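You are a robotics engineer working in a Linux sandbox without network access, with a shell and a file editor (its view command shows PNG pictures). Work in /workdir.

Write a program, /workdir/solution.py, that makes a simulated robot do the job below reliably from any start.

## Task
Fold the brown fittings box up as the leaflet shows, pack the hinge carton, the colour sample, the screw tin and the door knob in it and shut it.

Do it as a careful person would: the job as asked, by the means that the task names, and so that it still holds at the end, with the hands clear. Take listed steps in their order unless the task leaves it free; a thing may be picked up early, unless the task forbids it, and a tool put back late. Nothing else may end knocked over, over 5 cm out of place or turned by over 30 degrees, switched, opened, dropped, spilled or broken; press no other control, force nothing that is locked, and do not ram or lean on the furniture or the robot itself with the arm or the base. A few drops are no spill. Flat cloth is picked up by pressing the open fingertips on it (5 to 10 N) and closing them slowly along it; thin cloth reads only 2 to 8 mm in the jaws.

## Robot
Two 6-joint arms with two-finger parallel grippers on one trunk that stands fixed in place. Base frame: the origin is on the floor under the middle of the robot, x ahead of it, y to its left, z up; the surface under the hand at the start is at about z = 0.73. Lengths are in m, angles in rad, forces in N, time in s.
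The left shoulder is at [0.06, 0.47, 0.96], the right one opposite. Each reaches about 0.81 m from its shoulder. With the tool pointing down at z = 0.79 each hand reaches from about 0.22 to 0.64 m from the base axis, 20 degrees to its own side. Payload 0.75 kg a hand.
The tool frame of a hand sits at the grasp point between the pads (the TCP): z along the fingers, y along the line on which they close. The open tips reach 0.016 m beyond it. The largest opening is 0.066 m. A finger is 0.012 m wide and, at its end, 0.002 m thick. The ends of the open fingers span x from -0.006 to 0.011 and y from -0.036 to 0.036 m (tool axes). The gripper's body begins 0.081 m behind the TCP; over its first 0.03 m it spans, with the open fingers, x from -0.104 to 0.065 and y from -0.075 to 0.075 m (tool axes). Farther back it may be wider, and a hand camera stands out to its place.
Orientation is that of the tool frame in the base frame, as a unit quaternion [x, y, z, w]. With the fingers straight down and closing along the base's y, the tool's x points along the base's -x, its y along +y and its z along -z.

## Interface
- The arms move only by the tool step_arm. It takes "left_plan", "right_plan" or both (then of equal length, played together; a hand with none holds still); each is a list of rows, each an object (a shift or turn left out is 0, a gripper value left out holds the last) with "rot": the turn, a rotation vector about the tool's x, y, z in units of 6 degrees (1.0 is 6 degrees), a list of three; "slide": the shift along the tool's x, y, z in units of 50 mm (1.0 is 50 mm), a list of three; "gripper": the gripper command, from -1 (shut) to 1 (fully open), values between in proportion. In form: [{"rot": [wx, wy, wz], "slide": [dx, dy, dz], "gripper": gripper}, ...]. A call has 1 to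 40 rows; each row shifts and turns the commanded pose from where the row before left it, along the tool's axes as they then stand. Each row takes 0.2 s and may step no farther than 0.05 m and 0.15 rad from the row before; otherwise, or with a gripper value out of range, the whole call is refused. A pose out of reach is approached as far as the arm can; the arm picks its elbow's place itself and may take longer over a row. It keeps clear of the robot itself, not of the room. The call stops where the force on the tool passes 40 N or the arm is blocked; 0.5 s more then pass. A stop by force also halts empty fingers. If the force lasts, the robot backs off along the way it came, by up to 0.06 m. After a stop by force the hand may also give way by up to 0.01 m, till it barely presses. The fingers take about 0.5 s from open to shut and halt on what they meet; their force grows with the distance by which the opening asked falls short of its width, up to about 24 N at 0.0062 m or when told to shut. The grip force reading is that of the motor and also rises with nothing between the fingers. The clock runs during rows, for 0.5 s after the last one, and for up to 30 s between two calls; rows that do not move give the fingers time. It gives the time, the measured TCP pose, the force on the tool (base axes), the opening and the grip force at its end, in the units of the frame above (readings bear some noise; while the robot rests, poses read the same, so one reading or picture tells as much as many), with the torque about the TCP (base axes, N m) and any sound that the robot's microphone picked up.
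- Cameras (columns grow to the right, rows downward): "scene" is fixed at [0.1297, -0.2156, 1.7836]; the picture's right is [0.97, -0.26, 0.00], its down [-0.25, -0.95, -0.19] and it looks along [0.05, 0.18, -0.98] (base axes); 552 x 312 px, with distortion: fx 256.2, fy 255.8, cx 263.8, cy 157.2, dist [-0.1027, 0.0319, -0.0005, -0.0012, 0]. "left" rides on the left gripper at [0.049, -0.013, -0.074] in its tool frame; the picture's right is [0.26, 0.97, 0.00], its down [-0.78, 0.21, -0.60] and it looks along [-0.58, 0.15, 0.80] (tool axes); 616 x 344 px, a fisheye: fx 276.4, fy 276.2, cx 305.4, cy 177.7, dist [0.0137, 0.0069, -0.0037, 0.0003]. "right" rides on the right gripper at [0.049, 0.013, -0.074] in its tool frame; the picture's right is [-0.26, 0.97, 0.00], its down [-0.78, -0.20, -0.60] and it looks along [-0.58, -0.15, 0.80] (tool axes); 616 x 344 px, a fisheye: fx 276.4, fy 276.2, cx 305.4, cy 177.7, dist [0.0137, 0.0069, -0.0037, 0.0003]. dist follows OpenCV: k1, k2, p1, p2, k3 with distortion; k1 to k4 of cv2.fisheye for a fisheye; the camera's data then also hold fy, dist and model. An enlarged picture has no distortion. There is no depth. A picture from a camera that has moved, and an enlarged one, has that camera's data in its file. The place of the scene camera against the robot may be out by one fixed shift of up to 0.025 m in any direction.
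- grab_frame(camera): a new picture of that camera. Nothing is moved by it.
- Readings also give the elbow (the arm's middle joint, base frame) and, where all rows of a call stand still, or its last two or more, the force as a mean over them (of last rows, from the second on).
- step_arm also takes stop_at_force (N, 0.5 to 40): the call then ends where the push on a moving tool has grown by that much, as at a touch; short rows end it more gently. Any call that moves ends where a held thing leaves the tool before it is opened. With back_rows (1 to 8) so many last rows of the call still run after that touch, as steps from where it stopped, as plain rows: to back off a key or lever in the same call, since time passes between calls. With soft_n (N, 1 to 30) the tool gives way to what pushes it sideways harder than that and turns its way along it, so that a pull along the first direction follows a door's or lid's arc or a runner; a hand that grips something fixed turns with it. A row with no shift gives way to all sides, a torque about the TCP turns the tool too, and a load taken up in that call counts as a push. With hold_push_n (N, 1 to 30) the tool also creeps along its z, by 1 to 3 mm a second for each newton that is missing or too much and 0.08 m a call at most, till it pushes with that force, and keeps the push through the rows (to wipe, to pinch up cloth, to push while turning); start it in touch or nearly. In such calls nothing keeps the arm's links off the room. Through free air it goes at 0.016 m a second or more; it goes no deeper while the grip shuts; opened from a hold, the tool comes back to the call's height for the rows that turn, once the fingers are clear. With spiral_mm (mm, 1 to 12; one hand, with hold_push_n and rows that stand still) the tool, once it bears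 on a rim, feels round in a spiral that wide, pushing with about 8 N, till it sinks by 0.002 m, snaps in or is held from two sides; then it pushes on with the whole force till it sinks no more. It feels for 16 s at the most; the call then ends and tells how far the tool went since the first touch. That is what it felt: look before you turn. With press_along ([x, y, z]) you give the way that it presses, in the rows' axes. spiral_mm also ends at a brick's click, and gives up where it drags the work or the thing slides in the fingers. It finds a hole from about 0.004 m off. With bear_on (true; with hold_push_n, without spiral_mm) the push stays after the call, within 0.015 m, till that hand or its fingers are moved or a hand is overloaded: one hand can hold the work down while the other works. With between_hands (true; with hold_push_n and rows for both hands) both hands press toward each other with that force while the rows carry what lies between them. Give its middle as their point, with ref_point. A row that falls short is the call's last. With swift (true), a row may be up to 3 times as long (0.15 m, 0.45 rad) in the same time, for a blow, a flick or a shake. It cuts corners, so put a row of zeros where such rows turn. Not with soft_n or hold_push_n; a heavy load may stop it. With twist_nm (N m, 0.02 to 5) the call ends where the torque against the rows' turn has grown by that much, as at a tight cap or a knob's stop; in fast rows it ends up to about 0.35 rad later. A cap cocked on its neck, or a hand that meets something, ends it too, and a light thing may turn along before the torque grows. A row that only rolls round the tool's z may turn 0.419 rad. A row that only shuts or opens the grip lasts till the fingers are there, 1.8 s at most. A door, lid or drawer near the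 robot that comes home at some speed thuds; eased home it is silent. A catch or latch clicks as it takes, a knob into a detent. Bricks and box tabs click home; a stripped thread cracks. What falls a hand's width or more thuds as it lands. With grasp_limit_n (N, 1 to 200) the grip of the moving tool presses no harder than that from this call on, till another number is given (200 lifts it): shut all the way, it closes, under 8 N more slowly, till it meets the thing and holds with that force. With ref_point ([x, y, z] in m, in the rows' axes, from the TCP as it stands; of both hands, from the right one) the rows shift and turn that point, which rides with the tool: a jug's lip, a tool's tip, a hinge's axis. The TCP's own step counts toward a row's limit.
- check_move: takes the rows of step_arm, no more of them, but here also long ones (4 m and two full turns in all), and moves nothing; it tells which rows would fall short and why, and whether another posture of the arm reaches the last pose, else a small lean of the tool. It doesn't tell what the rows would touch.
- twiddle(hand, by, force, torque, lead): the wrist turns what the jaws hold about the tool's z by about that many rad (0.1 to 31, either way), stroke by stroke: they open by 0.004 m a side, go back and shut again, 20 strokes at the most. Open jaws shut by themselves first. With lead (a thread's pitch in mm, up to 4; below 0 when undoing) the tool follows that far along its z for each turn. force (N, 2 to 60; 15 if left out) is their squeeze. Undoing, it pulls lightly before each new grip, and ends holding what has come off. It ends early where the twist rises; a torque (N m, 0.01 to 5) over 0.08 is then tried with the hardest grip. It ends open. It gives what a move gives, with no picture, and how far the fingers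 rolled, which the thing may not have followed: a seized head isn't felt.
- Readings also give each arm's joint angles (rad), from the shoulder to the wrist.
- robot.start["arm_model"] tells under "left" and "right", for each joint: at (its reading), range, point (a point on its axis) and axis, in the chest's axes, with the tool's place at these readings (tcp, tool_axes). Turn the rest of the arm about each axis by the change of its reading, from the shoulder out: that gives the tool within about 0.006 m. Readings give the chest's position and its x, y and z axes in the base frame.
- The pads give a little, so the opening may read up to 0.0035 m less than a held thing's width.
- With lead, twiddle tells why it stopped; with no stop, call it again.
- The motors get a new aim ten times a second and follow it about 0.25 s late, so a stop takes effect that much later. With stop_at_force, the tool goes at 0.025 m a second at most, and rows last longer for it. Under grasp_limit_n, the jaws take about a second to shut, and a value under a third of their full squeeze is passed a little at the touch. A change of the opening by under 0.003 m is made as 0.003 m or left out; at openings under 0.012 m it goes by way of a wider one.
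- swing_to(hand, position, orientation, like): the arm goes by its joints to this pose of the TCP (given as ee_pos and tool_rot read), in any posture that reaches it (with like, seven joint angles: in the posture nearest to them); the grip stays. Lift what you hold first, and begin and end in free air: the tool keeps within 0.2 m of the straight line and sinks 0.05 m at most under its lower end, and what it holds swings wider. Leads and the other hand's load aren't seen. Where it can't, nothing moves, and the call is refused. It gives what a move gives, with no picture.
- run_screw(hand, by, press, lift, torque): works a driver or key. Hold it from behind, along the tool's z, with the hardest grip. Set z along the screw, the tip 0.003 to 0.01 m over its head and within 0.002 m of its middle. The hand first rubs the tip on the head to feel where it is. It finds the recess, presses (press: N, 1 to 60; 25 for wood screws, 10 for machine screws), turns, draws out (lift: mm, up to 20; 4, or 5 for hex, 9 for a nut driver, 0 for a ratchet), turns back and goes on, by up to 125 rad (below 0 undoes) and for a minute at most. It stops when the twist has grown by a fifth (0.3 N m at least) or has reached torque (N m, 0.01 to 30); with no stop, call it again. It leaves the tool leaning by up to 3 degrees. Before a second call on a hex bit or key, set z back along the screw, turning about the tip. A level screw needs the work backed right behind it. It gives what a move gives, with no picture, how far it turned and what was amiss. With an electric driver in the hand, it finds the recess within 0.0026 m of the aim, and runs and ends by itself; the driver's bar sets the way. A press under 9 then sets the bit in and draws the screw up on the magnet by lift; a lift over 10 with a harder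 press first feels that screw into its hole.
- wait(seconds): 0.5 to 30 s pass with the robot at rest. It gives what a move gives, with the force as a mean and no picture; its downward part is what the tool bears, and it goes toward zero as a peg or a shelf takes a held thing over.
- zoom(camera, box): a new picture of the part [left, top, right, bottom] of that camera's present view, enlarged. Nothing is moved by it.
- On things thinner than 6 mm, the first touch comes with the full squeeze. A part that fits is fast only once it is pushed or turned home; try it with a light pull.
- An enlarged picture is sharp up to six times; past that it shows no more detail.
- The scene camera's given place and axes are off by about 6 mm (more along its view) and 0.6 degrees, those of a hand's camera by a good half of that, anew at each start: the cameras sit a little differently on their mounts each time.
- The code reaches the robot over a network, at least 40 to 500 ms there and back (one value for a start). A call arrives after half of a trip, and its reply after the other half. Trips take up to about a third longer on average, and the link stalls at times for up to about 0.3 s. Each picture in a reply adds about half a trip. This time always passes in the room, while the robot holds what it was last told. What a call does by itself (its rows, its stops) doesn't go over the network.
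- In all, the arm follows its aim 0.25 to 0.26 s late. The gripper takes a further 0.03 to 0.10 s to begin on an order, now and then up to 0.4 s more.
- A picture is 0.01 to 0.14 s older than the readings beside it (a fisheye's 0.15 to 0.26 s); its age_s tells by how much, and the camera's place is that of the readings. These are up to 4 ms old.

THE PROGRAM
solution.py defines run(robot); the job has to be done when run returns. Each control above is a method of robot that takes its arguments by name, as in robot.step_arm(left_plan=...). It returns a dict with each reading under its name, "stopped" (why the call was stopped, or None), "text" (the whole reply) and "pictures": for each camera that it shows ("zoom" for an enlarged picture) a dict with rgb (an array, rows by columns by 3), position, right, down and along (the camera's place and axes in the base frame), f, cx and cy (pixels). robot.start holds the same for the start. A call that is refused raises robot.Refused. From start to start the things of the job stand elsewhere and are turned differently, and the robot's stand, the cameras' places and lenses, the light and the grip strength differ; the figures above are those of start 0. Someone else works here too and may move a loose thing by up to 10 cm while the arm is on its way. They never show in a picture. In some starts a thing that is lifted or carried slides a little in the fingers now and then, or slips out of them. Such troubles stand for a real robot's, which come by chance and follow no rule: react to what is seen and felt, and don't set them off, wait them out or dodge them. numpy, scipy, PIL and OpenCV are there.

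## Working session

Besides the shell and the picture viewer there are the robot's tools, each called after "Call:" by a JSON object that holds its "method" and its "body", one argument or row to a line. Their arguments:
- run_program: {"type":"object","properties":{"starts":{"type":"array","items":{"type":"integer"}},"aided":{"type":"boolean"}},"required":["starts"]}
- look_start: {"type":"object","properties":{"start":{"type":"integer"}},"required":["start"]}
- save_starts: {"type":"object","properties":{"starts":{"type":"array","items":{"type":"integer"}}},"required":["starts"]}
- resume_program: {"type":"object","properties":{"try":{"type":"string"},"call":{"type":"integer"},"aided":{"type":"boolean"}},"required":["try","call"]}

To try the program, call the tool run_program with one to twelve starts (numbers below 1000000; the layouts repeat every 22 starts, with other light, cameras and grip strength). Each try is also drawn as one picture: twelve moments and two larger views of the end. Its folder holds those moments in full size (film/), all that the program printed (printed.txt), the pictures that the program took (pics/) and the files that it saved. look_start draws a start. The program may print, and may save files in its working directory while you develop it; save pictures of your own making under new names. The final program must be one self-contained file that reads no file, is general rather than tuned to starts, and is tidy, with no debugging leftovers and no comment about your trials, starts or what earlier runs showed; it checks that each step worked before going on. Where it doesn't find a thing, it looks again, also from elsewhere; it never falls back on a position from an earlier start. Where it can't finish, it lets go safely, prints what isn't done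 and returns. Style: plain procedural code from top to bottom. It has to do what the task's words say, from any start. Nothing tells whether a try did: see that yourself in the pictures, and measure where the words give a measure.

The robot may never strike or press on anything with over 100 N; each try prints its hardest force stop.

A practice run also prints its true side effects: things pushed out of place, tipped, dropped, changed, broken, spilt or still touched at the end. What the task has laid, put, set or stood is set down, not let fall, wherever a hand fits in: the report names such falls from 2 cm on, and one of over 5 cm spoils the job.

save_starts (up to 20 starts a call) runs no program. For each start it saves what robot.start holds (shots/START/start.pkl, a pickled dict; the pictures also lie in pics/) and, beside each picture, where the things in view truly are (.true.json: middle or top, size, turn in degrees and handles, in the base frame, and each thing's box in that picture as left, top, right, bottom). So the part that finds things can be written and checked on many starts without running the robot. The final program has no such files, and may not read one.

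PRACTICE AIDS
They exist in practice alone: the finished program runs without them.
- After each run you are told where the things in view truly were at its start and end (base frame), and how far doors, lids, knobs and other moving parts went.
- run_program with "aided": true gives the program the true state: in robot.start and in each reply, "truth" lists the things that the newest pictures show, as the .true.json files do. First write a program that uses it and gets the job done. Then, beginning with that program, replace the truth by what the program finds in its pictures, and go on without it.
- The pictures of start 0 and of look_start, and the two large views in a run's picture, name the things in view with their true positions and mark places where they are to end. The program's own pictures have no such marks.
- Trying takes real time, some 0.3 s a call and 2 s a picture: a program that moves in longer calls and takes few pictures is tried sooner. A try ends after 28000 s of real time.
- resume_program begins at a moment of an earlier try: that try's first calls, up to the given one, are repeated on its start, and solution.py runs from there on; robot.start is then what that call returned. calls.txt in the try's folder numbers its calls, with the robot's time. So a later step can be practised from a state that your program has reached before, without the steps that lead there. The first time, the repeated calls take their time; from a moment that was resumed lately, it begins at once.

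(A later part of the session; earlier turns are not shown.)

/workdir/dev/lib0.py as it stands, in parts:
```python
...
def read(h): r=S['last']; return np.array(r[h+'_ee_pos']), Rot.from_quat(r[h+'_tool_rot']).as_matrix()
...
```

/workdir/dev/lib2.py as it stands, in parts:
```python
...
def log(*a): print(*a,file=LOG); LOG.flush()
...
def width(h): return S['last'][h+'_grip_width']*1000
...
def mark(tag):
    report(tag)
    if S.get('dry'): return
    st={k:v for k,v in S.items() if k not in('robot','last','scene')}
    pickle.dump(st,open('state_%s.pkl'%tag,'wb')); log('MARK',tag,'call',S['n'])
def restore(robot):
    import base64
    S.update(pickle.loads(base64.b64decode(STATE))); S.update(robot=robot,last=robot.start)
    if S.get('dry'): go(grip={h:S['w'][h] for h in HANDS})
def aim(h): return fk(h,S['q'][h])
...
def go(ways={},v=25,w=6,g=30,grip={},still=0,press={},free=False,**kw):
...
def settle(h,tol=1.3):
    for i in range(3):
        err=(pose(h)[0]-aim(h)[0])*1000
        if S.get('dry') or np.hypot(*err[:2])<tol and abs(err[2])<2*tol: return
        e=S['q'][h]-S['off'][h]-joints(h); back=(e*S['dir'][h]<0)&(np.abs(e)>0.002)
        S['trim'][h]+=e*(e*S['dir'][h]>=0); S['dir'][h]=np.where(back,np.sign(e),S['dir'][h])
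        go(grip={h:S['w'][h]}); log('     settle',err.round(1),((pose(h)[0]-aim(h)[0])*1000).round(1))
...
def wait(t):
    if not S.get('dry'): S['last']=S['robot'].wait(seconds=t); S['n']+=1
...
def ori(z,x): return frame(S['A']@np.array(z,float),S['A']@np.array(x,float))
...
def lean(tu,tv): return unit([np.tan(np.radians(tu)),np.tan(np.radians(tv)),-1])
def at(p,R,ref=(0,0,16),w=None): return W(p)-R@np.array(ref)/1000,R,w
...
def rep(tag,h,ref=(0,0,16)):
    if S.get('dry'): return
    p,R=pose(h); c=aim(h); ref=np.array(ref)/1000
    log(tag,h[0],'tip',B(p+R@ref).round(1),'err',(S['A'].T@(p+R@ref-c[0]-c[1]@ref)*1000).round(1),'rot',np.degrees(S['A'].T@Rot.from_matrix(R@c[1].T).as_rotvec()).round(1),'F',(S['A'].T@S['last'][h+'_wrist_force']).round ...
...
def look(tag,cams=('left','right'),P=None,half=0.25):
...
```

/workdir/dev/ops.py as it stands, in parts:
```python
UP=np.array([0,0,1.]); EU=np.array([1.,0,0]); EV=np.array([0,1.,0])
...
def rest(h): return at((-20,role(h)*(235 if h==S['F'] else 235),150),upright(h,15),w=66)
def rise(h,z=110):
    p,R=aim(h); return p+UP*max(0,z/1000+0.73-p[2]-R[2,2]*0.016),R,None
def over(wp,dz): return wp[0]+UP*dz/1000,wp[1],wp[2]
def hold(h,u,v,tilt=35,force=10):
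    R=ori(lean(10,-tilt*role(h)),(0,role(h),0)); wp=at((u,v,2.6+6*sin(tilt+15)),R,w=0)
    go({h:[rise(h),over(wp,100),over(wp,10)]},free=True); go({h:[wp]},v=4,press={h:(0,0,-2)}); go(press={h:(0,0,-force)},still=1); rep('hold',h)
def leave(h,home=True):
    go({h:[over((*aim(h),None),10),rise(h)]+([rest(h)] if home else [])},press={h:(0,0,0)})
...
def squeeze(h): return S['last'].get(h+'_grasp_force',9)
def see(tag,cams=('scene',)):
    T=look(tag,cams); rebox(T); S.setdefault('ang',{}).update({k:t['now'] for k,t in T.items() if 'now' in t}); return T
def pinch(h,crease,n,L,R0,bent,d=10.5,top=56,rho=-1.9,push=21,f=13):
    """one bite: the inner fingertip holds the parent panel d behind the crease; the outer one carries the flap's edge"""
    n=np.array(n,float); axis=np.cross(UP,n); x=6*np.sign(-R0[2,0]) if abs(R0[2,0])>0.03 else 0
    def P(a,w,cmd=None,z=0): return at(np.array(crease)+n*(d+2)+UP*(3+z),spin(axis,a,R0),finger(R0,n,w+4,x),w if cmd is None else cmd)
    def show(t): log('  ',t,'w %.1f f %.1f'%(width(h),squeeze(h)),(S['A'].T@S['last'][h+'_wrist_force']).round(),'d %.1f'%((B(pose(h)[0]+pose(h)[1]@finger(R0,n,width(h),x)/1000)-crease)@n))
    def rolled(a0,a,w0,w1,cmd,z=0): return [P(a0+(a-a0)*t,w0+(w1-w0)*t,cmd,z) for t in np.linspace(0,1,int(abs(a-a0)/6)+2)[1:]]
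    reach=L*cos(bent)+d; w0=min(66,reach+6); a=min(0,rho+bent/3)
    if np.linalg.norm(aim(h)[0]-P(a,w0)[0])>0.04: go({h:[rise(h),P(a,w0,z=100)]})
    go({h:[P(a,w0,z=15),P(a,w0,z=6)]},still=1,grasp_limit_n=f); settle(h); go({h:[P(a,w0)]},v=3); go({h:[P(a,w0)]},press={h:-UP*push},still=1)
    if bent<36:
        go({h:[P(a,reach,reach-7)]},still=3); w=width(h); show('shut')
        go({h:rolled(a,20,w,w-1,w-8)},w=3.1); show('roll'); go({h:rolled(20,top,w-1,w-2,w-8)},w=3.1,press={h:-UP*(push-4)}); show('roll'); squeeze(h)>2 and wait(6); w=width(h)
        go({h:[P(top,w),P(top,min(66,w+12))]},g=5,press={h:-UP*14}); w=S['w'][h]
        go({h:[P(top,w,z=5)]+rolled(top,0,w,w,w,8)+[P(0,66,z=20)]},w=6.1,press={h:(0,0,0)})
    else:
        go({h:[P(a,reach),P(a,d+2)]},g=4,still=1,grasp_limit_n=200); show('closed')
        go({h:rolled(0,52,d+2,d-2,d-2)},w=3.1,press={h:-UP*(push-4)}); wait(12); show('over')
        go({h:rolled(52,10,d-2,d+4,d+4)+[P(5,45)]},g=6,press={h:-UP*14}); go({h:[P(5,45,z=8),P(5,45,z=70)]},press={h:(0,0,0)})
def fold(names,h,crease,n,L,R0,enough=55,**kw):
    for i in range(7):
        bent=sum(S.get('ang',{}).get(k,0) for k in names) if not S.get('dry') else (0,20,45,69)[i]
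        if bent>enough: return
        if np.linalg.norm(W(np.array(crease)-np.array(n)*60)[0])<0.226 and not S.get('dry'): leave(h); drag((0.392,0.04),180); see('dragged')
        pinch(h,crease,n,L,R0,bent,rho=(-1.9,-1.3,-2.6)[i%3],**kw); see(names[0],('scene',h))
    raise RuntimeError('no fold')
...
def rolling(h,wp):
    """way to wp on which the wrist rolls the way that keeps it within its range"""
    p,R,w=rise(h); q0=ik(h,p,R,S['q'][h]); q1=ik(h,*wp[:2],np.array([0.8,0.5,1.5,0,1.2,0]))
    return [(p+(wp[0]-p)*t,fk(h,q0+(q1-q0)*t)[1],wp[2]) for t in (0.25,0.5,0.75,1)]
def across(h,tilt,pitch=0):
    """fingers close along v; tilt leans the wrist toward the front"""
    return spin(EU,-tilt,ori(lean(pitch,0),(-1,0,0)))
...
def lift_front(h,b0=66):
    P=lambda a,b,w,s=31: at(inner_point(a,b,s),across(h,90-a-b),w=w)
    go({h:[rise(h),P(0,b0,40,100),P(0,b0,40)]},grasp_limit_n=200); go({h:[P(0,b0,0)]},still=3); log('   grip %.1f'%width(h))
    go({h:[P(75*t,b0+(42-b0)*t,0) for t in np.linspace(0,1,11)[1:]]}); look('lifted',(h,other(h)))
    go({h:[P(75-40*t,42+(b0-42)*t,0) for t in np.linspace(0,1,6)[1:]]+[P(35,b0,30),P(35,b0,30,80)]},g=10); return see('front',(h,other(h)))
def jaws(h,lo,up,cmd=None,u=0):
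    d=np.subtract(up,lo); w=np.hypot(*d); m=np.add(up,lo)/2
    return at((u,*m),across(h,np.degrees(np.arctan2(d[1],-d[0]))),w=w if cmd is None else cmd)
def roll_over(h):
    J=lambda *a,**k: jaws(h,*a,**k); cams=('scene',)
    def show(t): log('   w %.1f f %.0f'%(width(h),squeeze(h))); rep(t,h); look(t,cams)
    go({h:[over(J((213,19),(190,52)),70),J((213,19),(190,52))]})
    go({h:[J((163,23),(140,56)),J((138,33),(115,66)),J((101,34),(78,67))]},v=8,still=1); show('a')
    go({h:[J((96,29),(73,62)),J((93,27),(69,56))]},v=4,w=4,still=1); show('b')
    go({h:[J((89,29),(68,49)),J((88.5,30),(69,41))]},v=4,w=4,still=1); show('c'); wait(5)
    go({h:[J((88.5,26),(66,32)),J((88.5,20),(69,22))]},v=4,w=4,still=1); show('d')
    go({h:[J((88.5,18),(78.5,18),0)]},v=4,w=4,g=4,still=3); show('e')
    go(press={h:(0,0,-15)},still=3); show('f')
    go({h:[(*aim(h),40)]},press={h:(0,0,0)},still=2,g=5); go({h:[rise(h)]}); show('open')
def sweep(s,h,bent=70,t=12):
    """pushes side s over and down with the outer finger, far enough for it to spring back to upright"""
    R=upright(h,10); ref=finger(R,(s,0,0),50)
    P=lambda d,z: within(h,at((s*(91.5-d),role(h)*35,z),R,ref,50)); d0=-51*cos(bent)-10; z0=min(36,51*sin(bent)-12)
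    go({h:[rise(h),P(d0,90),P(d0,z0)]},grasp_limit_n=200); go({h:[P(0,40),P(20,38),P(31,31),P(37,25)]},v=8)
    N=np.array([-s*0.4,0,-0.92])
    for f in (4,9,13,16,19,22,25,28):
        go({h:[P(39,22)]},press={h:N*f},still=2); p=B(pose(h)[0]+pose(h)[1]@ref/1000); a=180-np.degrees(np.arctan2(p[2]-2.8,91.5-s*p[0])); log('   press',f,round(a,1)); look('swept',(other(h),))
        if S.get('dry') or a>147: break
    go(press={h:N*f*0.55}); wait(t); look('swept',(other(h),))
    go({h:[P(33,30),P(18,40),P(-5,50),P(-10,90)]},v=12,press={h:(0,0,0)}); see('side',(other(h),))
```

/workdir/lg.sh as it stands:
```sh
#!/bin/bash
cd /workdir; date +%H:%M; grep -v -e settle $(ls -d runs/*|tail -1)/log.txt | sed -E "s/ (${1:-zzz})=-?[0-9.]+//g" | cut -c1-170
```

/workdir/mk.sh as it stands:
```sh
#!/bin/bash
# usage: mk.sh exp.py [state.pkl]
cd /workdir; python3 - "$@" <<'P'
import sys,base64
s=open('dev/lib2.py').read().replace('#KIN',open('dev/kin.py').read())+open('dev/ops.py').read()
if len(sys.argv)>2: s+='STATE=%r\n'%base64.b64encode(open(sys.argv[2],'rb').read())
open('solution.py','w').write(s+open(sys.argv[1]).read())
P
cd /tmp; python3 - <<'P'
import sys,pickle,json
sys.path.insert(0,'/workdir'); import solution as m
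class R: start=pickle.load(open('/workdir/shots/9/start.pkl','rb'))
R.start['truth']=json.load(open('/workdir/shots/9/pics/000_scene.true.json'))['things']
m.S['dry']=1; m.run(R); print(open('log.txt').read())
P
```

Call:
{"method": "resume_program", "body": {
  "try": "043_start9",
  "call": 290,
  "aided": true
}}

```text
start 9: the program ran to its end; ended at 577 s after 17 calls; force stops 0; side effects: kit box back is still touched; picture: runs/045_start9/film.png
truly, at the start (base frame, m): brown fittings box middle [0.454, 0.073, 0.731], turned -175.0 degrees; hinge carton middle [0.514, -0.366, 0.741], turned 147.0 degrees; brown fittings box inside top [0.455, 0.072, 0.733], turned -175.0 degrees; colour sample middle [0.332, -0.374, 0.739], turned 44.0 degrees; screw tin middle [0.626, 0.203, 0.74], turned -38.0 degrees; door knob middle [0.569, 0.41, 0.741], turned 113.0 degrees; brown fittings box right front ear middle [0.328, 0.175, 0.731], turned to -0.0 degrees (shut 90.0, open 0.0); brown fittings box front wall middle [0.444, 0.185, 0.731], turned to -0.0 degrees (shut 90.0, open 0.0); brown fittings box wall top middle [0.442, 0.214, 0.731], turned to -0.0 degrees (shut 90.0, open 0.0); brown fittings box inner wall middle [0.439, 0.242, 0.731], turned to -0.0 degrees (shut 90.0, open 0.0); brown fittings box right lid wing middle [0.368, -0.158, 0.731], turned to 0.0 degrees (shut 90.0, open 0.0); brown fittings box right side middle [0.338, 0.063, 0.731], turned to 0.0 degrees (shut 90.0, open 0.0); brown fittings box lid middle [0.474, -0.145, 0.731], turned to 0.0 degrees (shut 90.0, open 0.0); brown fittings box right back ear middle [0.348, -0.048, 0.731], turned to 0.0 degrees (shut 90.0, open 0.0); brown fittings box lid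 flap middle [0.483, -0.247, 0.731], turned to 0.0 degrees (shut 90.0, open 0.0); brown fittings box back wall middle [0.464, -0.038, 0.731], turned to -0.0 degrees (shut 90.0, open 0.0)
truly, at the end (base frame, m): brown fittings box middle [0.401, 0.016, 0.731], turned 175.0 degrees; hinge carton middle [0.514, -0.366, 0.741], turned 147.0 degrees; brown fittings box inside top [0.401, 0.015, 0.733], turned 175.0 degrees; colour sample middle [0.332, -0.374, 0.739], turned 44.0 degrees; screw tin middle [0.626, 0.203, 0.74], turned -38.0 degrees; door knob middle [0.569, 0.41, 0.741], turned 113.0 degrees; brown fittings box back wall middle [0.391, -0.095, 0.731], turned to -0.0 degrees (shut 90.0, open 0.0); brown fittings box right back ear middle [0.331, -0.061, 0.757], turned to 90.5 degrees (shut 90.0, open 0.0); brown fittings box inner wall middle [0.409, 0.113, 0.79], turned to 75.8 degrees (shut 90.0, open 0.0); brown fittings box left back ear middle [0.457, -0.072, 0.757], turned to 89.7 degrees (shut 90.0, open 0.0); brown fittings box wall top middle [0.411, 0.135, 0.775], turned to 24.9 degrees (shut 90.0, open 0.0); brown fittings box lid middle [0.382, -0.202, 0.732], turned to 0.0 degrees (shut 90.0, open 0.0); brown fittings box front wall middle [0.41, 0.118, 0.752], turned to 52.2 degrees (shut 90.0, open 0.0); brown fittings box right front ear middle [0.346, 0.105, 0.757], turned to 89.0 degrees (shut 90.0, open 0.0); brown fittings box left front ear middle [0.47, 0.094, 0.757], turned to 89.0 degrees (shut 90.0, open 0.0); brown fittings box right side middle [0.31, 0.024, 0.757], turned to 89.9 degrees (shut 90.0, open 0.0)
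truly, parts that move: brown fittings box right front ear turns from 90 (shut) to 0 (open) degrees: -0 at the start, -41.4 to 152.1 on the way, 89 at the end; brown fittings box front wall turns from 90 (shut) to 0 (open) degrees: -0 at the start, -0.9 to 90.6 on the way, 52.2 at the end; brown fittings box wall top turns from 90 (shut) to 0 (open) degrees: -0 at the start, -0.2 to 51.7 on the way, 24.9 at the end; brown fittings box inner wall turns from 90 (shut) to 0 (open) degrees: -0 at the start, -0.1 to 136.2 on the way, 75.8 at the end; brown fittings box right lid wing turns from 90 (shut) to 0 (open) degrees: 0 at the start, 0 to 0.3 on the way, 0.3 at the end; brown fittings box right side turns from 90 (shut) to 0 (open) degrees: 0 at the start, 0 to 151.4 on the way, 89.9 at the end; brown fittings box lid turns from 90 (shut) to 0 (open) degrees: 0 at the start, -0.1 to 0.1 on the way, 0 at the end; brown fittings box right back ear turns from 90 (shut) to 0 (open) degrees: 0 at the start, -41.8 to 152.5 on the way, 90.5 at the end
```

```bash
cd /workdir && ./lg.sh 'lbe|rbe|ls|rs'
```

```text
00:57
   w 40.8 f 0
a l tip [ 2.9 91.7 52.3] err [2.9 2.2 1.8] rot [-0.   0.3  0.8] F [-4.  4.  4.] w 40.8
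#293 a box [0.401, 0.017, 0.731] 175.0 0 fw=85.2 iw=46.6 lfe=90.0 rfe=90.3 wt=7.7
   w 37.8 f 1
b l tip [ 2.9 82.1 48.5] err [2.9 1.1 7. ] rot [-0.3 -0.4  0.5] F [-3.  4.  2.] w 37.8
#295 b box [0.401, 0.017, 0.731] 175.0 0 fw=90.5 iw=63.2 lfe=90.1 rfe=90.3 wt=13.9
   w 22.7 f 1
c l tip [ 4.1 76.9 46.9] err [ 4.1 -1.9 11.4] rot [-0.9 -0.7  0.5] F [-2.  2.  4.] w 22.7
#297 c box [0.401, 0.017, 0.731] 175.0 0 fw=90.5 iw=97.5 lfe=90.5 rfe=90.5 wt=16.9
   w 19.2 f 4
d l tip [ 5.2 76.6 30.1] err [ 5.2 -2.1  9.1] rot [-0.6 -0.9  0.4] F [-5.  5. 10.] w 19.2
#300 d box [0.401, 0.016, 0.731] 175.0 0 fw=90.5 iw=136.2 lfe=90.0 rfe=89.9 wt=16.1
   w 14.3 f 22
e l tip [ 5.  79.5 28.9] err [ 5.  -4.  10.9] rot [-0.8 -1.3  0.2] F [-2.  3.  9.] w 14.3
#302 e box [0.401, 0.016, 0.731] 175.0 0 fw=90.5 iw=131.2 lfe=90.0 rfe=90.0 wt=32.6
   w 9.5 f 31
f l tip [ 5.  81.7 26.3] err [ 5.  -1.8  8.3] rot [-0.6 -1.   0.2] F [ 1.  0. 20.] w 9.5
#304 f box [0.401, 0.016, 0.731] 175.0 0 fw=90.6 iw=125.0 lfe=90.0 rfe=90.0 wt=51.7
   w 39.7 f 0
open l tip [ -2.2  83.2 110.1] err [-2.2 -0.3  0.1] rot [0.3 0.  0.1] F [-0. -0. -3.] w 39.7
#307 open box [0.401, 0.016, 0.731] 175.0 0 fw=52.2 iw=75.8 lfe=89.0 rfe=89.0 wt=24.9
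MARK rolled call 307
```

```bash
cd /workdir && python3 - <<'P'
s=open('dev/ops.py').read()
s=s.replace("    n=np.array(n,float); axis=np.cross(UP,n); x=","    d=min(d,62.7-L*cos(bent)); n=np.array(n,float); axis=np.cross(UP,n); x=")
s=s.replace("rolled(0,52,d+2","rolled(0,min(52,top),d+2").replace("rolled(52,10,d-2","rolled(min(52,top),10,d-2")
s=s.replace("""    go({h:[J((163,23),(140,56)),J((138,33),(115,66)),J((101,34),(78,67))]},v=8,still=1); show('a')
    go({h:[J((96,29),(73,62)),J((93,27),(69,56))]},v=4,w=4,still=1); show('b')
    go({h:[J((89,29),(68,49)),J((88.5,30),(69,41))]},v=4,w=4,still=1); show('c'); wait(5)
    go({h:[J((88.5,26),(66,32)),J((88.5,20),(69,22))]},v=4,w=4,still=1); show('d')
    go({h:[J((88.5,18),(78.5,18),0)]},v=4,w=4,g=4,still=3); show('e')
""","""    go({h:[J((163,23),(140,56)),J((138,33),(115,66)),J((94,30),(71,63))]},v=8,still=1); show('a')
    go({h:[J((89,24),(58,50))]},v=5,w=4,still=1); show('b')
    go({h:[J((88.5,22),(57,32))]},v=5,w=4,still=1); show('c')
    go({h:[J((88.5,16),(66,16))]},v=4,w=4,still=1); show('d')
    go({h:[J((88.5,14),(78.5,14),0)]},v=4,w=4,g=4,still=3); show('e')
""")
open('dev/ops.py','w').write(s)
P
cat > dev/e11.py <<'P'
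def run(robot):
    restore(robot); F,L='left','right'
    go({L:[rise(L)]+rolling(L,rest(L))}); leave(F,False); see('')
    fold(['inner wall','wall top'],F,(0,137.6,0),(0,-1,0),56,across(F,0,8),top=46,enough=38); mark('inner')
    go({F:[rise(F),over(at((0,170,110),across(F,10)),0)]}); hold(L,0,-105,force=20); see('held',(L,))
    lift_front(F,S['ang']['inner wall']+S['ang']['wall top'] if not S.get('dry') else 45); mark('lifted')
    roll_over(F); mark('rolled')
P
./mk.sh dev/e11.py runs/043_start9/state_ears.pkl | grep -e == -e jump -e Err -e File
```

```text
== inner {'llim1': 15} rows 129
== lifted {'rq4': 17} rows 73
== rolled {'rq4': 17} rows 74
```

Call:
{"method": "resume_program", "body": {
  "try": "043_start9",
  "call": 227,
  "aided": true
}}

```text
start 9: the program ran to its end; ended at 571 s after 80 calls; force stops 0; side effects: kit box back is still touched; picture: runs/046_start9/film.png
truly, at the start (base frame, m): brown fittings box middle [0.454, 0.073, 0.731], turned -175.0 degrees; hinge carton middle [0.514, -0.366, 0.741], turned 147.0 degrees; brown fittings box inside top [0.455, 0.072, 0.733], turned -175.0 degrees; colour sample middle [0.332, -0.374, 0.739], turned 44.0 degrees; screw tin middle [0.626, 0.203, 0.74], turned -38.0 degrees; door knob middle [0.569, 0.41, 0.741], turned 113.0 degrees; brown fittings box right front ear middle [0.328, 0.175, 0.731], turned to -0.0 degrees (shut 90.0, open 0.0); brown fittings box front wall middle [0.444, 0.185, 0.731], turned to -0.0 degrees (shut 90.0, open 0.0); brown fittings box wall top middle [0.442, 0.214, 0.731], turned to -0.0 degrees (shut 90.0, open 0.0); brown fittings box inner wall middle [0.439, 0.242, 0.731], turned to -0.0 degrees (shut 90.0, open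 0.0); brown fittings box right lid wing middle [0.368, -0.158, 0.731], turned to 0.0 degrees (shut 90.0, open 0.0); brown fittings box right side middle [0.338, 0.063, 0.731], turned to 0.0 degrees (shut 90.0, open 0.0); brown fittings box lid middle [0.474, -0.145, 0.731], turned to 0.0 degrees (shut 90.0, open 0.0); brown fittings box right back ear middle [0.348, -0.048, 0.731], turned to 0.0 degrees (shut 90.0, open 0.0); brown fittings box lid flap middle [0.483, -0.247, 0.731], turned to 0.0 degrees (shut 90.0, open 0.0); brown fittings box back wall middle [0.464, -0.038, 0.731], turned to -0.0 degrees (shut 90.0, open 0.0)
truly, at the end (base frame, m): brown fittings box middle [0.404, 0.016, 0.731], turned 176.0 degrees; hinge carton middle [0.514, -0.366, 0.741], turned 147.0 degrees; brown fittings box inside top [0.404, 0.014, 0.733], turned 176.0 degrees; screw tin middle [0.626, 0.203, 0.74], turned -38.0 degrees; door knob middle [0.569, 0.41, 0.741], turned 113.0 degrees; brown fittings box back wall middle [0.396, -0.096, 0.732], turned to 0.0 degrees (shut 90.0, open 0.0); brown fittings box right back ear middle [0.336, -0.063, 0.757], turned to 90.6 degrees (shut 90.0, open 0.0); brown fittings box inner wall middle [0.411, 0.112, 0.793], turned to 36.9 degrees (shut 90.0, open 0.0); brown fittings box left back ear middle [0.461, -0.072, 0.757], turned to 89.8 degrees (shut 90.0, open 0.0); brown fittings box wall top middle [0.412, 0.133, 0.774], turned to 55.1 degrees (shut 90.0, open 0.0); brown fittings box lid middle [0.389, -0.203, 0.732], turned to -0.0 degrees (shut 90.0, open 0.0); brown fittings box front wall middle [0.411, 0.118, 0.751], turned to 50.8 degrees (shut 90.0, open 0.0); brown fittings box right front ear middle [0.348,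 0.103, 0.757], turned to 89.2 degrees (shut 90.0, open 0.0); brown fittings box left front ear middle [0.472, 0.095, 0.757], turned to 89.0 degrees (shut 90.0, open 0.0); brown fittings box right side middle [0.313, 0.022, 0.757], turned to 90.0 degrees (shut 90.0, open 0.0); brown fittings box right lid wing middle [0.282, -0.199, 0.732], turned to 0.2 degrees (shut 90.0, open 0.0)
truly, parts that move: brown fittings box right front ear turns from 90 (shut) to 0 (open) degrees: -0 at the start, -41.4 to 152.1 on the way, 89.2 at the end; brown fittings box front wall turns from 90 (shut) to 0 (open) degrees: -0 at the start, -0.1 to 90.5 on the way, 50.8 at the end; brown fittings box wall top turns from 90 (shut) to 0 (open) degrees: -0 at the start, -0.2 to 98.3 on the way, 55.1 at the end; brown fittings box inner wall turns from 90 (shut) to 0 (open) degrees: -0 at the start, -0.1 to 67.4 on the way, 36.9 at the end; brown fittings box right lid wing turns from 90 (shut) to 0 (open) degrees: 0 at the start, 0 to 0.3 on the way, 0.2 at the end; brown fittings box right side turns from 90 (shut) to 0 (open) degrees: 0 at the start, 0 to 151.4 on the way, 90 at the end; brown fittings box lid turns from 90 (shut) to 0 (open) degrees: 0 at the start, 0 to 0.1 on the way, -0 at the end; brown fittings box right back ear turns from 90 (shut) to 0 (open) degrees: 0 at the start, -41.8 to 152.5 on the way, 90.6 at the end
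```

```bash
cd /workdir && ./lg.sh 'lbe|rbe|ls|rs|lfe|rfe'
```

```text
01:05
#230  box [0.41, 0.039, 0.732] 179.0 0
   shut w 60.2 f 12.1 [ 1.  0. 19.] d 4.5
   roll w 58.9 f 10.8 [-1.  4. 20.] d 4.6
   roll w 53.2 f 3.9 [-5.  8. 19.] d -0.4
#243 inner wall box [0.409, 0.034, 0.732] 178.0 0 iw=2.8 wt=15.1
   shut w 61.6 f 10.6 [ 1.  0. 19.] d 9.4
   roll w 55.4 f 5.2 [ 0.  2. 19.] d 5.3
   roll w 52.9 f 0.1 [-2.  5. 16.] d 6.0
#254 inner wall box [0.407, 0.03, 0.732] 176.0 0 iw=3.8 wt=22.7
   shut w 57.0 f 11.8 [-0.  2. 21.] d 8.2
   roll w 51.0 f 5.9 [-4.  6. 22.] d 4.5
   roll w 48.3 f 0.1 [-5.  6. 18.] d 5.1
#266 inner wall box [0.406, 0.026, 0.732] 176.0 0 iw=4.5 wt=30.0
   shut w 51.6 f 4.3 [ 0. -0. 18.] d 10.9
   roll w 43.5 f 0.8 [ 3. -0. 17.] d 9.2
   roll w 42.4 f 0.0 [-2.  3. 16.] d 9.6
#277 inner wall box [0.404, 0.015, 0.732] 175.0 0 fw=1.0 iw=4.8 wt=38.7
MARK inner call 277
hold r tip [   0.4 -106.5    7.3] err [ 0.4 -1.5  0.1] rot [-0.4 -0.3  0.1] F [ 2.  2. 19.] w 0.0
#282 held box [0.405, 0.016, 0.731] 175.0 0 fw=0.9 iw=4.8 wt=38.7
   grip 1.9
#287 lifted box [0.406, 0.015, 0.734] 175.0 2 bw=1.5 fw=61.2 iw=5.6 wt=50.4
#290 front box [0.405, 0.015, 0.731] 175.0 0 fw=29.0 iw=5.1 wt=38.9
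MARK lifted call 290
   w 40.5 f 0
a l tip [ 1.1 84.1 47.1] err [1.1 1.6 0.6] rot [0.3 0.  0.7] F [-5.  4.  5.] w 40.5
#293 a box [0.405, 0.015, 0.731] 175.0 0 fw=84.1 iw=8.0 wt=62.2
   w 40.8 f 1
b l tip [ 3.4 75.1 42.6] err [3.4 1.6 5.6] rot [-0.5 -0.3  0.6] F [-1.  3.  1.] w 40.8
#295 b box [0.405, 0.015, 0.731] 175.0 0 fw=90.5 iw=10.5 wt=79.1
   w 33.2 f 2
c l tip [ 3.6 71.7 33.6] err [ 3.6 -1.   6.6] rot [-0.6 -0.5  0.6] F [-5.  6.  8.] w 33.2
#297 c box [0.405, 0.015, 0.731] 175.0 0 fw=90.5 iw=22.2 wt=98.3
   !! ['stopped in row 3 (left hand): the held thing left the tool; the commanded pose is now the measured one']
   w 21.1 f 4
d l tip [ 3.4 75.7 23. ] err [ 3.4 -1.5  7. ] rot [-0.5 -0.7  0.1] F [-6.  7.  8.] w 21.1
#300 d box [0.407, 0.013, 0.731] 175.0 0 fw=89.6 iw=60.0 wt=97.5
   w 18.6 f 26
e l tip [ 2.3 77.6 23.8] err [ 2.3 -5.9  9.8] rot [-1.2 -1.3  0.3] F [ 6. -5. -0.] w 18.6
#302 e box [0.406, 0.014, 0.731] 176.0 0 fw=88.8 iw=66.6 wt=94.0
   w 18.6 f 26
f l tip [ 2.7 77.3 23.8] err [ 2.7 -6.2  9.8] rot [-1.2 -1.3  0.3] F [ 3. -1. 20.] w 18.6
#304 f box [0.406, 0.014, 0.731] 176.0 0 fw=88.8 iw=67.4 wt=93.5
   w 40.2 f 0
open l tip [ -2.5  82.5 110.6] err [-2.5 -1.   0.6] rot [-0.1 -0.3 -0. ] F [ 0.  0. -3.] w 40.2
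#307 open box [0.404, 0.016, 0.731] 176.0 0 fw=50.8 iw=36.9 wt=55.1
MARK rolled call 307
```

```bash
cd /workdir && python3 - <<'P'
s=open('dev/ops.py').read()
i=s.index("def roll_over("); j=s.index("def sweep(")
s=s[:i]+'''def roll_over(h):
    J=lambda *a,**k: jaws(h,*a,**k); cams=('scene',)
    def show(t): log('   w %.1f f %.0f'%(width(h),squeeze(h))); rep(t,h); look(t,cams)
    go({h:[over(J((193,19),(170,52)),70),J((193,19),(170,52))]})
    go({h:[J((163,23),(140,56)),J((138,33),(115,66)),J((94,33),(69,66))]},v=8,still=1); show('a')
    go({h:[J((89,25),(52,50))]},v=5,w=4,still=1); show('b')
    go({h:[J((88.5,19),(50,32)),J((88.5,17),(55,20))]},v=5,w=4,still=1); show('c')
    go({h:[J((88.5,21),(68,25))]},v=4,w=4,still=1); show('d')
    go({h:[J((88.5,22),(77.5,24))]},v=4,w=4,g=4,still=3); show('e')
    go({h:[J((88.5,20),(78.5,20),0)]},v=4,w=4,g=4,still=3); show('e')
    go(press={h:(0,0,-15)},still=3); show('f')
    go({h:[(*aim(h),13)]},press={h:(0,0,0)},still=2,g=5); show('light')
    go({h:[(*aim(h),40)]},still=2,g=5); go({h:[rise(h)]}); show('open')
'''+s[j:]
open('dev/ops.py','w').write(s)
P
cat > dev/e11.py <<'P'
def run(robot):
    restore(robot); see(''); roll_over('left'); mark('rolled')
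P
./mk.sh dev/e11.py runs/046_start9/state_rolled.pkl | grep -e == -e jump -e Err -e File
```

```text
== rolled {'rq4': 15} rows 81
```

Call:
{"method": "resume_program", "body": {
  "try": "046_start9",
  "call": 307,
  "aided": true
}}

```text
start 9: the program ran to its end; ended at 602 s after 23 calls; force stops 0; side effects: none; picture: runs/047_start9/film.png
truly, at the start (base frame, m): brown fittings box middle [0.454, 0.073, 0.731], turned -175.0 degrees; hinge carton middle [0.514, -0.366, 0.741], turned 147.0 degrees; brown fittings box inside top [0.455, 0.072, 0.733], turned -175.0 degrees; colour sample middle [0.332, -0.374, 0.739], turned 44.0 degrees; screw tin middle [0.626, 0.203, 0.74], turned -38.0 degrees; door knob middle [0.569, 0.41, 0.741], turned 113.0 degrees; brown fittings box right front ear middle [0.328, 0.175, 0.731], turned to -0.0 degrees (shut 90.0, open 0.0); brown fittings box front wall middle [0.444, 0.185, 0.731], turned to -0.0 degrees (shut 90.0, open 0.0); brown fittings box wall top middle [0.442, 0.214, 0.731], turned to -0.0 degrees (shut 90.0, open 0.0); brown fittings box inner wall middle [0.439, 0.242, 0.731], turned to -0.0 degrees (shut 90.0, open 0.0); brown fittings box right lid wing middle [0.368, -0.158, 0.731], turned to 0.0 degrees (shut 90.0, open 0.0); brown fittings box right side middle [0.338, 0.063, 0.731], turned to 0.0 degrees (shut 90.0, open 0.0); brown fittings box lid middle [0.474, -0.145, 0.731], turned to 0.0 degrees (shut 90.0, open 0.0); brown fittings box right back ear middle [0.348, -0.048, 0.731], turned to 0.0 degrees (shut 90.0, open 0.0); brown fittings box lid flap middle [0.483, -0.247, 0.731], turned to 0.0 degrees (shut 90.0, open 0.0); brown fittings box back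 wall middle [0.464, -0.038, 0.731], turned to -0.0 degrees (shut 90.0, open 0.0)
truly, at the end (base frame, m): brown fittings box middle [0.404, 0.034, 0.732], turned 176.0 degrees; hinge carton middle [0.514, -0.366, 0.741], turned 147.0 degrees; brown fittings box inside top [0.404, 0.032, 0.733], turned 176.0 degrees; screw tin middle [0.626, 0.203, 0.74], turned -38.0 degrees; door knob middle [0.569, 0.41, 0.741], turned 113.0 degrees; brown fittings box back wall middle [0.397, -0.078, 0.732], turned to 0.0 degrees (shut 90.0, open 0.0); brown fittings box inner wall middle [0.41, 0.126, 0.785], turned to 58.7 degrees (shut 90.0, open 0.0); brown fittings box right back ear middle [0.336, -0.045, 0.757], turned to 90.2 degrees (shut 90.0, open 0.0); brown fittings box lid middle [0.39, -0.185, 0.732], turned to -0.1 degrees (shut 90.0, open 0.0); brown fittings box left back ear middle [0.462, -0.054, 0.757], turned to 89.5 degrees (shut 90.0, open 0.0); brown fittings box wall top middle [0.412, 0.151, 0.775], turned to 54.7 degrees (shut 90.0, open 0.0); brown fittings box front wall middle [0.411, 0.136, 0.752], turned to 51.3 degrees (shut 90.0, open 0.0); brown fittings box left front ear middle [0.472, 0.113, 0.757], turned to 88.6 degrees (shut 90.0, open 0.0); brown fittings box right front ear middle [0.348, 0.121, 0.757], turned to 89.4 degrees (shut 90.0, open 0.0); brown fittings box right lid wing middle [0.283, -0.181, 0.732], turned to 0.2 degrees (shut 90.0, open 0.0); brown fittings box left lid wing middle [0.496, -0.195, 0.732], turned to 0.2 degrees (shut 90.0, open 0.0)
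truly, parts that move: brown fittings box right front ear turns from 90 (shut) to 0 (open) degrees: -0 at the start, -0 to 92.6 on the way, 89.4 at the end; brown fittings box front wall turns from 90 (shut) to 0 (open) degrees: -0 at the start, -0.1 to 90.5 on the way, 51.3 at the end; brown fittings box wall top turns from 90 (shut) to 0 (open) degrees: -0 at the start, -0 to 98.3 on the way, 54.7 at the end; brown fittings box inner wall turns from 90 (shut) to 0 (open) degrees: -0 at the start, -0 to 109.5 on the way, 58.7 at the end; brown fittings box right lid wing turns from 90 (shut) to 0 (open) degrees: 0 at the start, 0 to 0.3 on the way, 0.2 at the end; brown fittings box right side turns from 90 (shut) to 0 (open) degrees: 0 at the start, 0 to 90 on the way, 90 at the end; brown fittings box lid turns from 90 (shut) to 0 (open) degrees: 0 at the start, -0.1 to 0.6 on the way, -0.1 at the end; brown fittings box right back ear turns from 90 (shut) to 0 (open) degrees: 0 at the start, 0 to 90.9 on the way, 90.2 at the end
```

```bash
cd /workdir && ./lg.sh 'lbe|rbe|ls|rs|lfe|rfe'
```

```text
01:09
#308  box [0.404, 0.016, 0.731] 176.0 0 fw=50.8 iw=36.9 wt=55.1
   w 40.2 f 0
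a l tip [-3.  79.  49.4] err [-3.  -2.5 -0.1] rot [-0.2  0.1  0.3] F [-4.  3.  2.] w 40.2
#311 a box [0.402, 0.005, 0.732] 177.0 0 fw=66.4 iw=37.0 wt=55.4
   w 45.6 f 0
b l tip [-1.1 67.1 38.8] err [-1.1 -3.4  1.3] rot [-0.1 -0.3  0.1] F [-3.  3.  0.] w 45.6
#313 b box [0.403, 0.005, 0.732] 176.0 0 fw=70.3 iw=44.4 wt=69.8
   !! ['stopped in row 4 (left hand): the held thing left the tool; the commanded pose is now the measured one']
   !! ['stopped in row 6 (left hand): the held thing left the tool; the commanded pose is now the measured one']
   w 34.0 f 1
c l tip [-0.2 70.5 18.4] err [-0.2 -1.3 -0.1] rot [-0.2 -0.3  0. ] F [ 1. -2.  3.] w 34.0
#317 c box [0.404, 0.014, 0.731] 177.0 0 fw=87.0 iw=75.7 wt=72.7
   w 20.5 f 2
d l tip [-2.  75.7 23.2] err [-2.  -2.5  0.2] rot [-0.1 -0.4 -0.2] F [ 5. -6. -4.] w 20.5
#319 d box [0.402, 0.015, 0.735] 176.0 2 bw=1.7 fw=88.5 iw=85.8 wt=77.4
   w 16.2 f 21
e l tip [-2.5 83.9 24.2] err [-2.5  0.9  1.2] rot [-0.1  0.2 -0.1] F [ 3. -3.  0.] w 16.2
#321 e box [0.402, 0.021, 0.735] 176.0 2 bw=1.7 fw=88.8 iw=90.4 lid=0.6 wt=78.2
   w 15.4 f 20
e l tip [ 0.6 84.1 22.7] err [0.6 0.6 2.7] rot [-0.6 -0.3  0.1] F [-5.  4.  2.] w 15.4
#323 e box [0.405, 0.021, 0.734] 176.0 1 bw=1.4 fw=88.9 iw=91.4 wt=77.5
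   w 8.4 f 19
f l tip [-1.  87.3 17.6] err [-1.   3.8 -2.4] rot [0.3 0.2 0.1] F [-1.  1. 11.] w 8.4
#325 f box [0.404, 0.019, 0.732] 176.0 0 fw=90.0 iw=109.4 wt=70.7
   w 12.7 f 1
light l tip [-1.  85.9 18.4] err [-1.   2.4 -1.6] rot [0.2 0.1 0. ] F [-4.  4. -0.] w 12.7
#327 light box [0.404, 0.021, 0.732] 176.0 0 fw=89.5 iw=104.5 wt=70.3
   w 39.7 f 0
open l tip [ -0.2  84.4 109.3] err [-0.2  0.9 -0.7] rot [ 0.1 -0.2  0. ] F [-0. -0. -3.] w 39.7
#330 open box [0.404, 0.034, 0.732] 176.0 0 fw=51.3 iw=58.7 wt=54.7
MARK rolled call 330
```

```bash
cd /workdir && cat > dev/e11.py <<'P'
def run(robot):
    restore(robot); h,L='left','right'; see('')
    J=lambda *a,**k: jaws(h,*a,u=25,**k)
    def show(t): log('   w %.1f f %.0f'%(width(h),squeeze(h))); rep(t,h); look(t,('scene',))
    go({h:[over(J((183,39),(160,72)),50),J((183,39),(160,72))]},grasp_limit_n=200)
    go({h:[J((138,40),(115,73)),J((94,33),(69,66))]},v=8,still=1); show('a')
    go({h:[J((89,25),(52,50))]},v=5,w=4,still=1); show('b')
    go({h:[J((88.5,14),(50,30)),J((88.5,10),(50,12))]},v=5,w=4,still=1); show('c')
    go({h:[J((88.5,12),(68,13))]},v=4,w=4,still=1); show('d')
    go({h:[J((88.5,12),(78.5,12),0)]},v=4,w=4,g=4,still=3); show('e')
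    go(press={h:(0,0,-10)},still=3); show('f')
    go(grip={h:0},still=3,grasp_limit_n=6,press={h:(0,0,-5)}); show('light')
    R=ori(lean(20,35),(0,-1,0)); wp=at((-55,84,57),R,w=0)
    go({L:[over((*aim(L),None),10),rise(L,120),over(wp,60),over(wp,12)]},press={L:(0,0,0)}); settle(L); go({L:[wp]},v=4); mark('top')
    for f in (5,10,16,22,28):
        go(press={L:(0,0,-f)},still=2); rep('top',L); show('p%d'%f)
    go({L:[over(wp,60),rest(L)]},press={L:(0,0,0)})
    go({h:[(*aim(h),40)]},still=2,g=5,press={h:(0,0,0)}); go({h:[rise(h)]}); show('open'); mark('rolled')
P
./mk.sh dev/e11.py runs/047_start9/state_rolled.pkl | grep -e == -e jump -e Err -e File
```

```text
== top {'hands': -9, 'rq4': 15} rows 81
== rolled {'hands': -9, 'rq4': 17} rows 45
```

```bash
cd /workdir && sed -i 's/u=25,/u=35,/; s/lean(20,35)/lean(25,42)/; s/(-55,84,57)/(-60,84,58)/' dev/e11.py && ./mk.sh dev/e11.py runs/047_start9/state_rolled.pkl | grep -e == -e jump -e Err -e File
```

```text
== top {'hands': 1, 'rq4': 6} rows 81
== rolled {'hands': 1, 'rq4': 6} rows 45
```

```bash
cd /workdir && sed -i 's/def jaws(h,lo,up,cmd=None,u=0):/def jaws(h,lo,up,cmd=None,u=0,pitch=0):/; s/np.arctan2(d\[1\],-d\[0\]))),w=w if/np.arctan2(d[1],-d[0])),pitch),w=w if/' dev/ops.py && sed -i 's/u=35,/u=35,pitch=-10,/; s/lean(25,42)/lean(25,33)/' dev/e11.py && ./mk.sh dev/e11.py runs/047_start9/state_rolled.pkl | grep -e == -e jump -e Err -e File
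```

```text
== top {'hands': 14, 'llim1': 19, 'rq4': 15} rows 82
== rolled {'hands': 14, 'rq4': 19} rows 45
```

Call:
{"method": "resume_program", "body": {
  "try": "047_start9",
  "call": 330,
  "aided": true
}}

```text
start 9: the program ran to its end; ended at 648 s after 35 calls; force stops 0; side effects: none; picture: runs/048_start9/film.png
truly, at the start (base frame, m): brown fittings box middle [0.454, 0.073, 0.731], turned -175.0 degrees; hinge carton middle [0.514, -0.366, 0.741], turned 147.0 degrees; brown fittings box inside top [0.455, 0.072, 0.733], turned -175.0 degrees; colour sample middle [0.332, -0.374, 0.739], turned 44.0 degrees; screw tin middle [0.626, 0.203, 0.74], turned -38.0 degrees; door knob middle [0.569, 0.41, 0.741], turned 113.0 degrees; brown fittings box right front ear middle [0.328, 0.175, 0.731], turned to -0.0 degrees (shut 90.0, open 0.0); brown fittings box front wall middle [0.444, 0.185, 0.731], turned to -0.0 degrees (shut 90.0, open 0.0); brown fittings box wall top middle [0.442, 0.214, 0.731], turned to -0.0 degrees (shut 90.0, open 0.0); brown fittings box inner wall middle [0.439, 0.242, 0.731], turned to -0.0 degrees (shut 90.0, open 0.0); brown fittings box right lid wing middle [0.368, -0.158, 0.731], turned to 0.0 degrees (shut 90.0, open 0.0); brown fittings box right side middle [0.338, 0.063, 0.731], turned to 0.0 degrees (shut 90.0, open 0.0); brown fittings box lid middle [0.474, -0.145, 0.731], turned to 0.0 degrees (shut 90.0, open 0.0); brown fittings box right back ear middle [0.348, -0.048, 0.731], turned to 0.0 degrees (shut 90.0, open 0.0); brown fittings box lid flap middle [0.483, -0.247, 0.731], turned to 0.0 degrees (shut 90.0, open 0.0); brown fittings box back wall middle [0.464, -0.038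, 0.731], turned to -0.0 degrees (shut 90.0, open 0.0)
truly, at the end (base frame, m): brown fittings box middle [0.406, 0.009, 0.732], turned 177.0 degrees; hinge carton middle [0.514, -0.366, 0.741], turned 147.0 degrees; brown fittings box inside top [0.406, 0.007, 0.733], turned 177.0 degrees; colour sample middle [0.33, -0.385, 0.739], turned 43.0 degrees; screw tin middle [0.626, 0.203, 0.74], turned -38.0 degrees; door knob middle [0.569, 0.41, 0.741], turned 113.0 degrees; brown fittings box inner wall middle [0.411, 0.133, 0.769], turned to 58.9 degrees (shut 90.0, open 0.0); brown fittings box left front ear middle [0.473, 0.089, 0.758], turned to 90.5 degrees (shut 90.0, open 0.0); brown fittings box wall top middle [0.412, 0.146, 0.746], turned to 54.9 degrees (shut 90.0, open 0.0); brown fittings box front wall middle [0.411, 0.12, 0.737], turned to 12.6 degrees (shut 90.0, open 0.0); brown fittings box right front ear middle [0.348, 0.094, 0.757], turned to 90.3 degrees (shut 90.0, open 0.0); brown fittings box left side middle [0.498, 0.005, 0.757], turned to 88.2 degrees (shut 90.0, open 0.0); brown fittings box lid middle [0.396, -0.21, 0.731], turned to 0.0 degrees (shut 90.0, open 0.0); brown fittings box right side middle [0.315, 0.013, 0.757], turned to 90.8 degrees (shut 90.0, open 0.0); brown fittings box right lid wing middle [0.289, -0.209, 0.732], turned to 0.2 degrees (shut 90.0, open 0.0); brown fittings box right back ear middle [0.34, -0.072, 0.757], turned to 90.0 degrees (shut 90.0, open 0.0)
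truly, parts that move: brown fittings box right front ear turns from 90 (shut) to 0 (open) degrees: -0 at the start, -0 to 90.3 on the way, 90.3 at the end; brown fittings box front wall turns from 90 (shut) to 0 (open) degrees: -0 at the start, -0 to 90 on the way, 12.6 at the end; brown fittings box wall top turns from 90 (shut) to 0 (open) degrees: -0 at the start, -0 to 84.2 on the way, 54.9 at the end; brown fittings box inner wall turns from 90 (shut) to 0 (open) degrees: -0 at the start, -0 to 109.5 on the way, 58.9 at the end; brown fittings box right lid wing turns from 90 (shut) to 0 (open) degrees: 0 at the start, 0 to 0.2 on the way, 0.2 at the end; brown fittings box right side turns from 90 (shut) to 0 (open) degrees: 0 at the start, 0 to 91.5 on the way, 90.8 at the end; brown fittings box lid turns from 90 (shut) to 0 (open) degrees: 0 at the start, -0.1 to 0.6 on the way, 0 at the end; brown fittings box right back ear turns from 90 (shut) to 0 (open) degrees: 0 at the start, 0 to 90.6 on the way, 90 at the end
```

```bash
cd /workdir && ./lg.sh 'lbe|rbe|ls|rs|lfe|rfe'
```

```text
01:12
#331  box [0.404, 0.034, 0.732] 176.0 0 fw=51.3 iw=58.7 wt=54.7
   w 39.7 f 0
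a l tip [33.9 80.7 50.4] err [-1.1 -0.8  0.9] rot [-0.3  0.2  0.3] F [-5.  3.  2.] w 39.7
#334 a box [0.401, 0.012, 0.732] 175.0 0 fw=51.4 iw=58.6 wt=54.7
   w 45.1 f 2
b l tip [37.  71.1 41.3] err [2.  0.6 3.8] rot [-1.  -0.3  0.2] F [-3.  3.  7.] w 45.1
#336 b box [0.403, 0.01, 0.731] 175.0 0 fw=52.8 iw=61.9 wt=58.8
   w 39.2 f 1
c l tip [46.4 57.8 51.4] err [ 11.4 -11.5  40.4] rot [-3.7 -2.6 -0.7] F [-14.  12.  32.] w 39.2
#338 c box [0.411, -0.002, 0.731] 174.0 0 fw=58.0 iw=78.9 wt=42.3
   w 21.3 f 4
d l tip [48.5 65.  50.9] err [ 13.5 -13.3  38.4] rot [-3.6 -3.7 -0.4] F [ 5. -4. 20.] w 21.3
#340 d box [0.412, -0.003, 0.732] 174.0 0 fw=53.7 iw=58.5 wt=61.7
   w 0.0 f 25
e l tip [36.7 81.6 17.1] err [ 1.7 -1.9  5.1] rot [-0.5 -0.5 -0. ] F [-3.  3.  3.] w 0.0
#342 e box [0.405, -0.005, 0.732] 177.0 0 iw=85.0 wt=76.7
   w 0.0 f 25
f l tip [33.9 82.9  8.5] err [-1.1 -0.6 -3.5] rot [-0.  -0.1 -0.1] F [ 4. -3.  9.] w 0.0
#344 f box [0.404, -0.002, 0.732] 177.0 0 iw=101.0 wt=83.3
   w 0.0 f 24
light l tip [32.  84.2  8.9] err [-3.   0.7 -3.1] rot [ 0.3  0.5 -0.1] F [-4.  2.  5.] w 0.0
#346 light box [0.403, -0.002, 0.732] 177.0 0 iw=100.1 wt=83.3
MARK top call 351
top r tip [-61.8  77.8  48.4] err [-1.8 -6.2 -9.6] rot [-1.4  0.2 -0. ] F [1. 1. 3.] w 0.0
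   w 0.0 f 25
p5 l tip [32.9 83.5  9.9] err [-2.1  0.  -2.1] rot [ 0.2  0.3 -0.1] F [-2.  1.  5.] w 0.0
#353 p5 box [0.403, -0.002, 0.732] 177.0 0 iw=99.9 wt=83.3
top r tip [-63.2  73.4  38.2] err [ -3.2 -10.6 -19.8] rot [-2.2  0.6 -0.3] F [-1. -1.  6.] w 0.0
   w 0.0 f 25
p10 l tip [32.6 83.8  8.8] err [-2.4  0.3 -3.2] rot [ 0.3  0.4 -0.1] F [-3.  2.  4.] w 0.0
#355 p10 box [0.403, -0.002, 0.732] 177.0 0 iw=99.9 wt=83.4
top r tip [-63.4  73.8  38.4] err [ -3.4 -10.2 -19.6] rot [-2.1  0.7 -0.3] F [1. 4. 7.] w 0.0
   w 0.0 f 25
p16 l tip [32.6 83.8  8.8] err [-2.4  0.3 -3.2] rot [ 0.3  0.4 -0.1] F [-2.  1.  6.] w 0.0
#357 p16 box [0.403, -0.002, 0.731] 177.0 0 iw=99.9 wt=83.4
top r tip [-61.8  72.8  39. ] err [ -1.8 -11.2 -19. ] rot [-2.1  1.  -0.5] F [ 1.  5. 14.] w 0.0
   w 0.0 f 25
p22 l tip [32.6 83.8  8.8] err [-2.4  0.3 -3.2] rot [ 0.3  0.4 -0.1] F [-3.  2.  4.] w 0.0
#359 p22 box [0.403, -0.002, 0.731] 177.0 0 iw=99.9 wt=83.5
top r tip [-61.5  71.9  38.6] err [ -1.5 -12.1 -19.4] rot [-2.2  1.2 -1. ] F [ 2.  3. 19.] w 0.0
   w 0.0 f 25
p28 l tip [32.2 84.   8.9] err [-2.8  0.5 -3.1] rot [ 0.3  0.5 -0.1] F [-2.  0.  4.] w 0.0
#361 p28 box [0.403, -0.002, 0.731] 177.0 0 iw=99.9 wt=83.6
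   w 40.0 f 0
open l tip [ 32.6  84.5 110.3] err [-2.4  1.   0.3] rot [ 0.1 -0.  -0.3] F [ 1. -1. -4.] w 40.0
#365 open box [0.406, 0.009, 0.732] 177.0 0 fw=12.6 iw=58.9 wt=54.9
MARK rolled call 365
```

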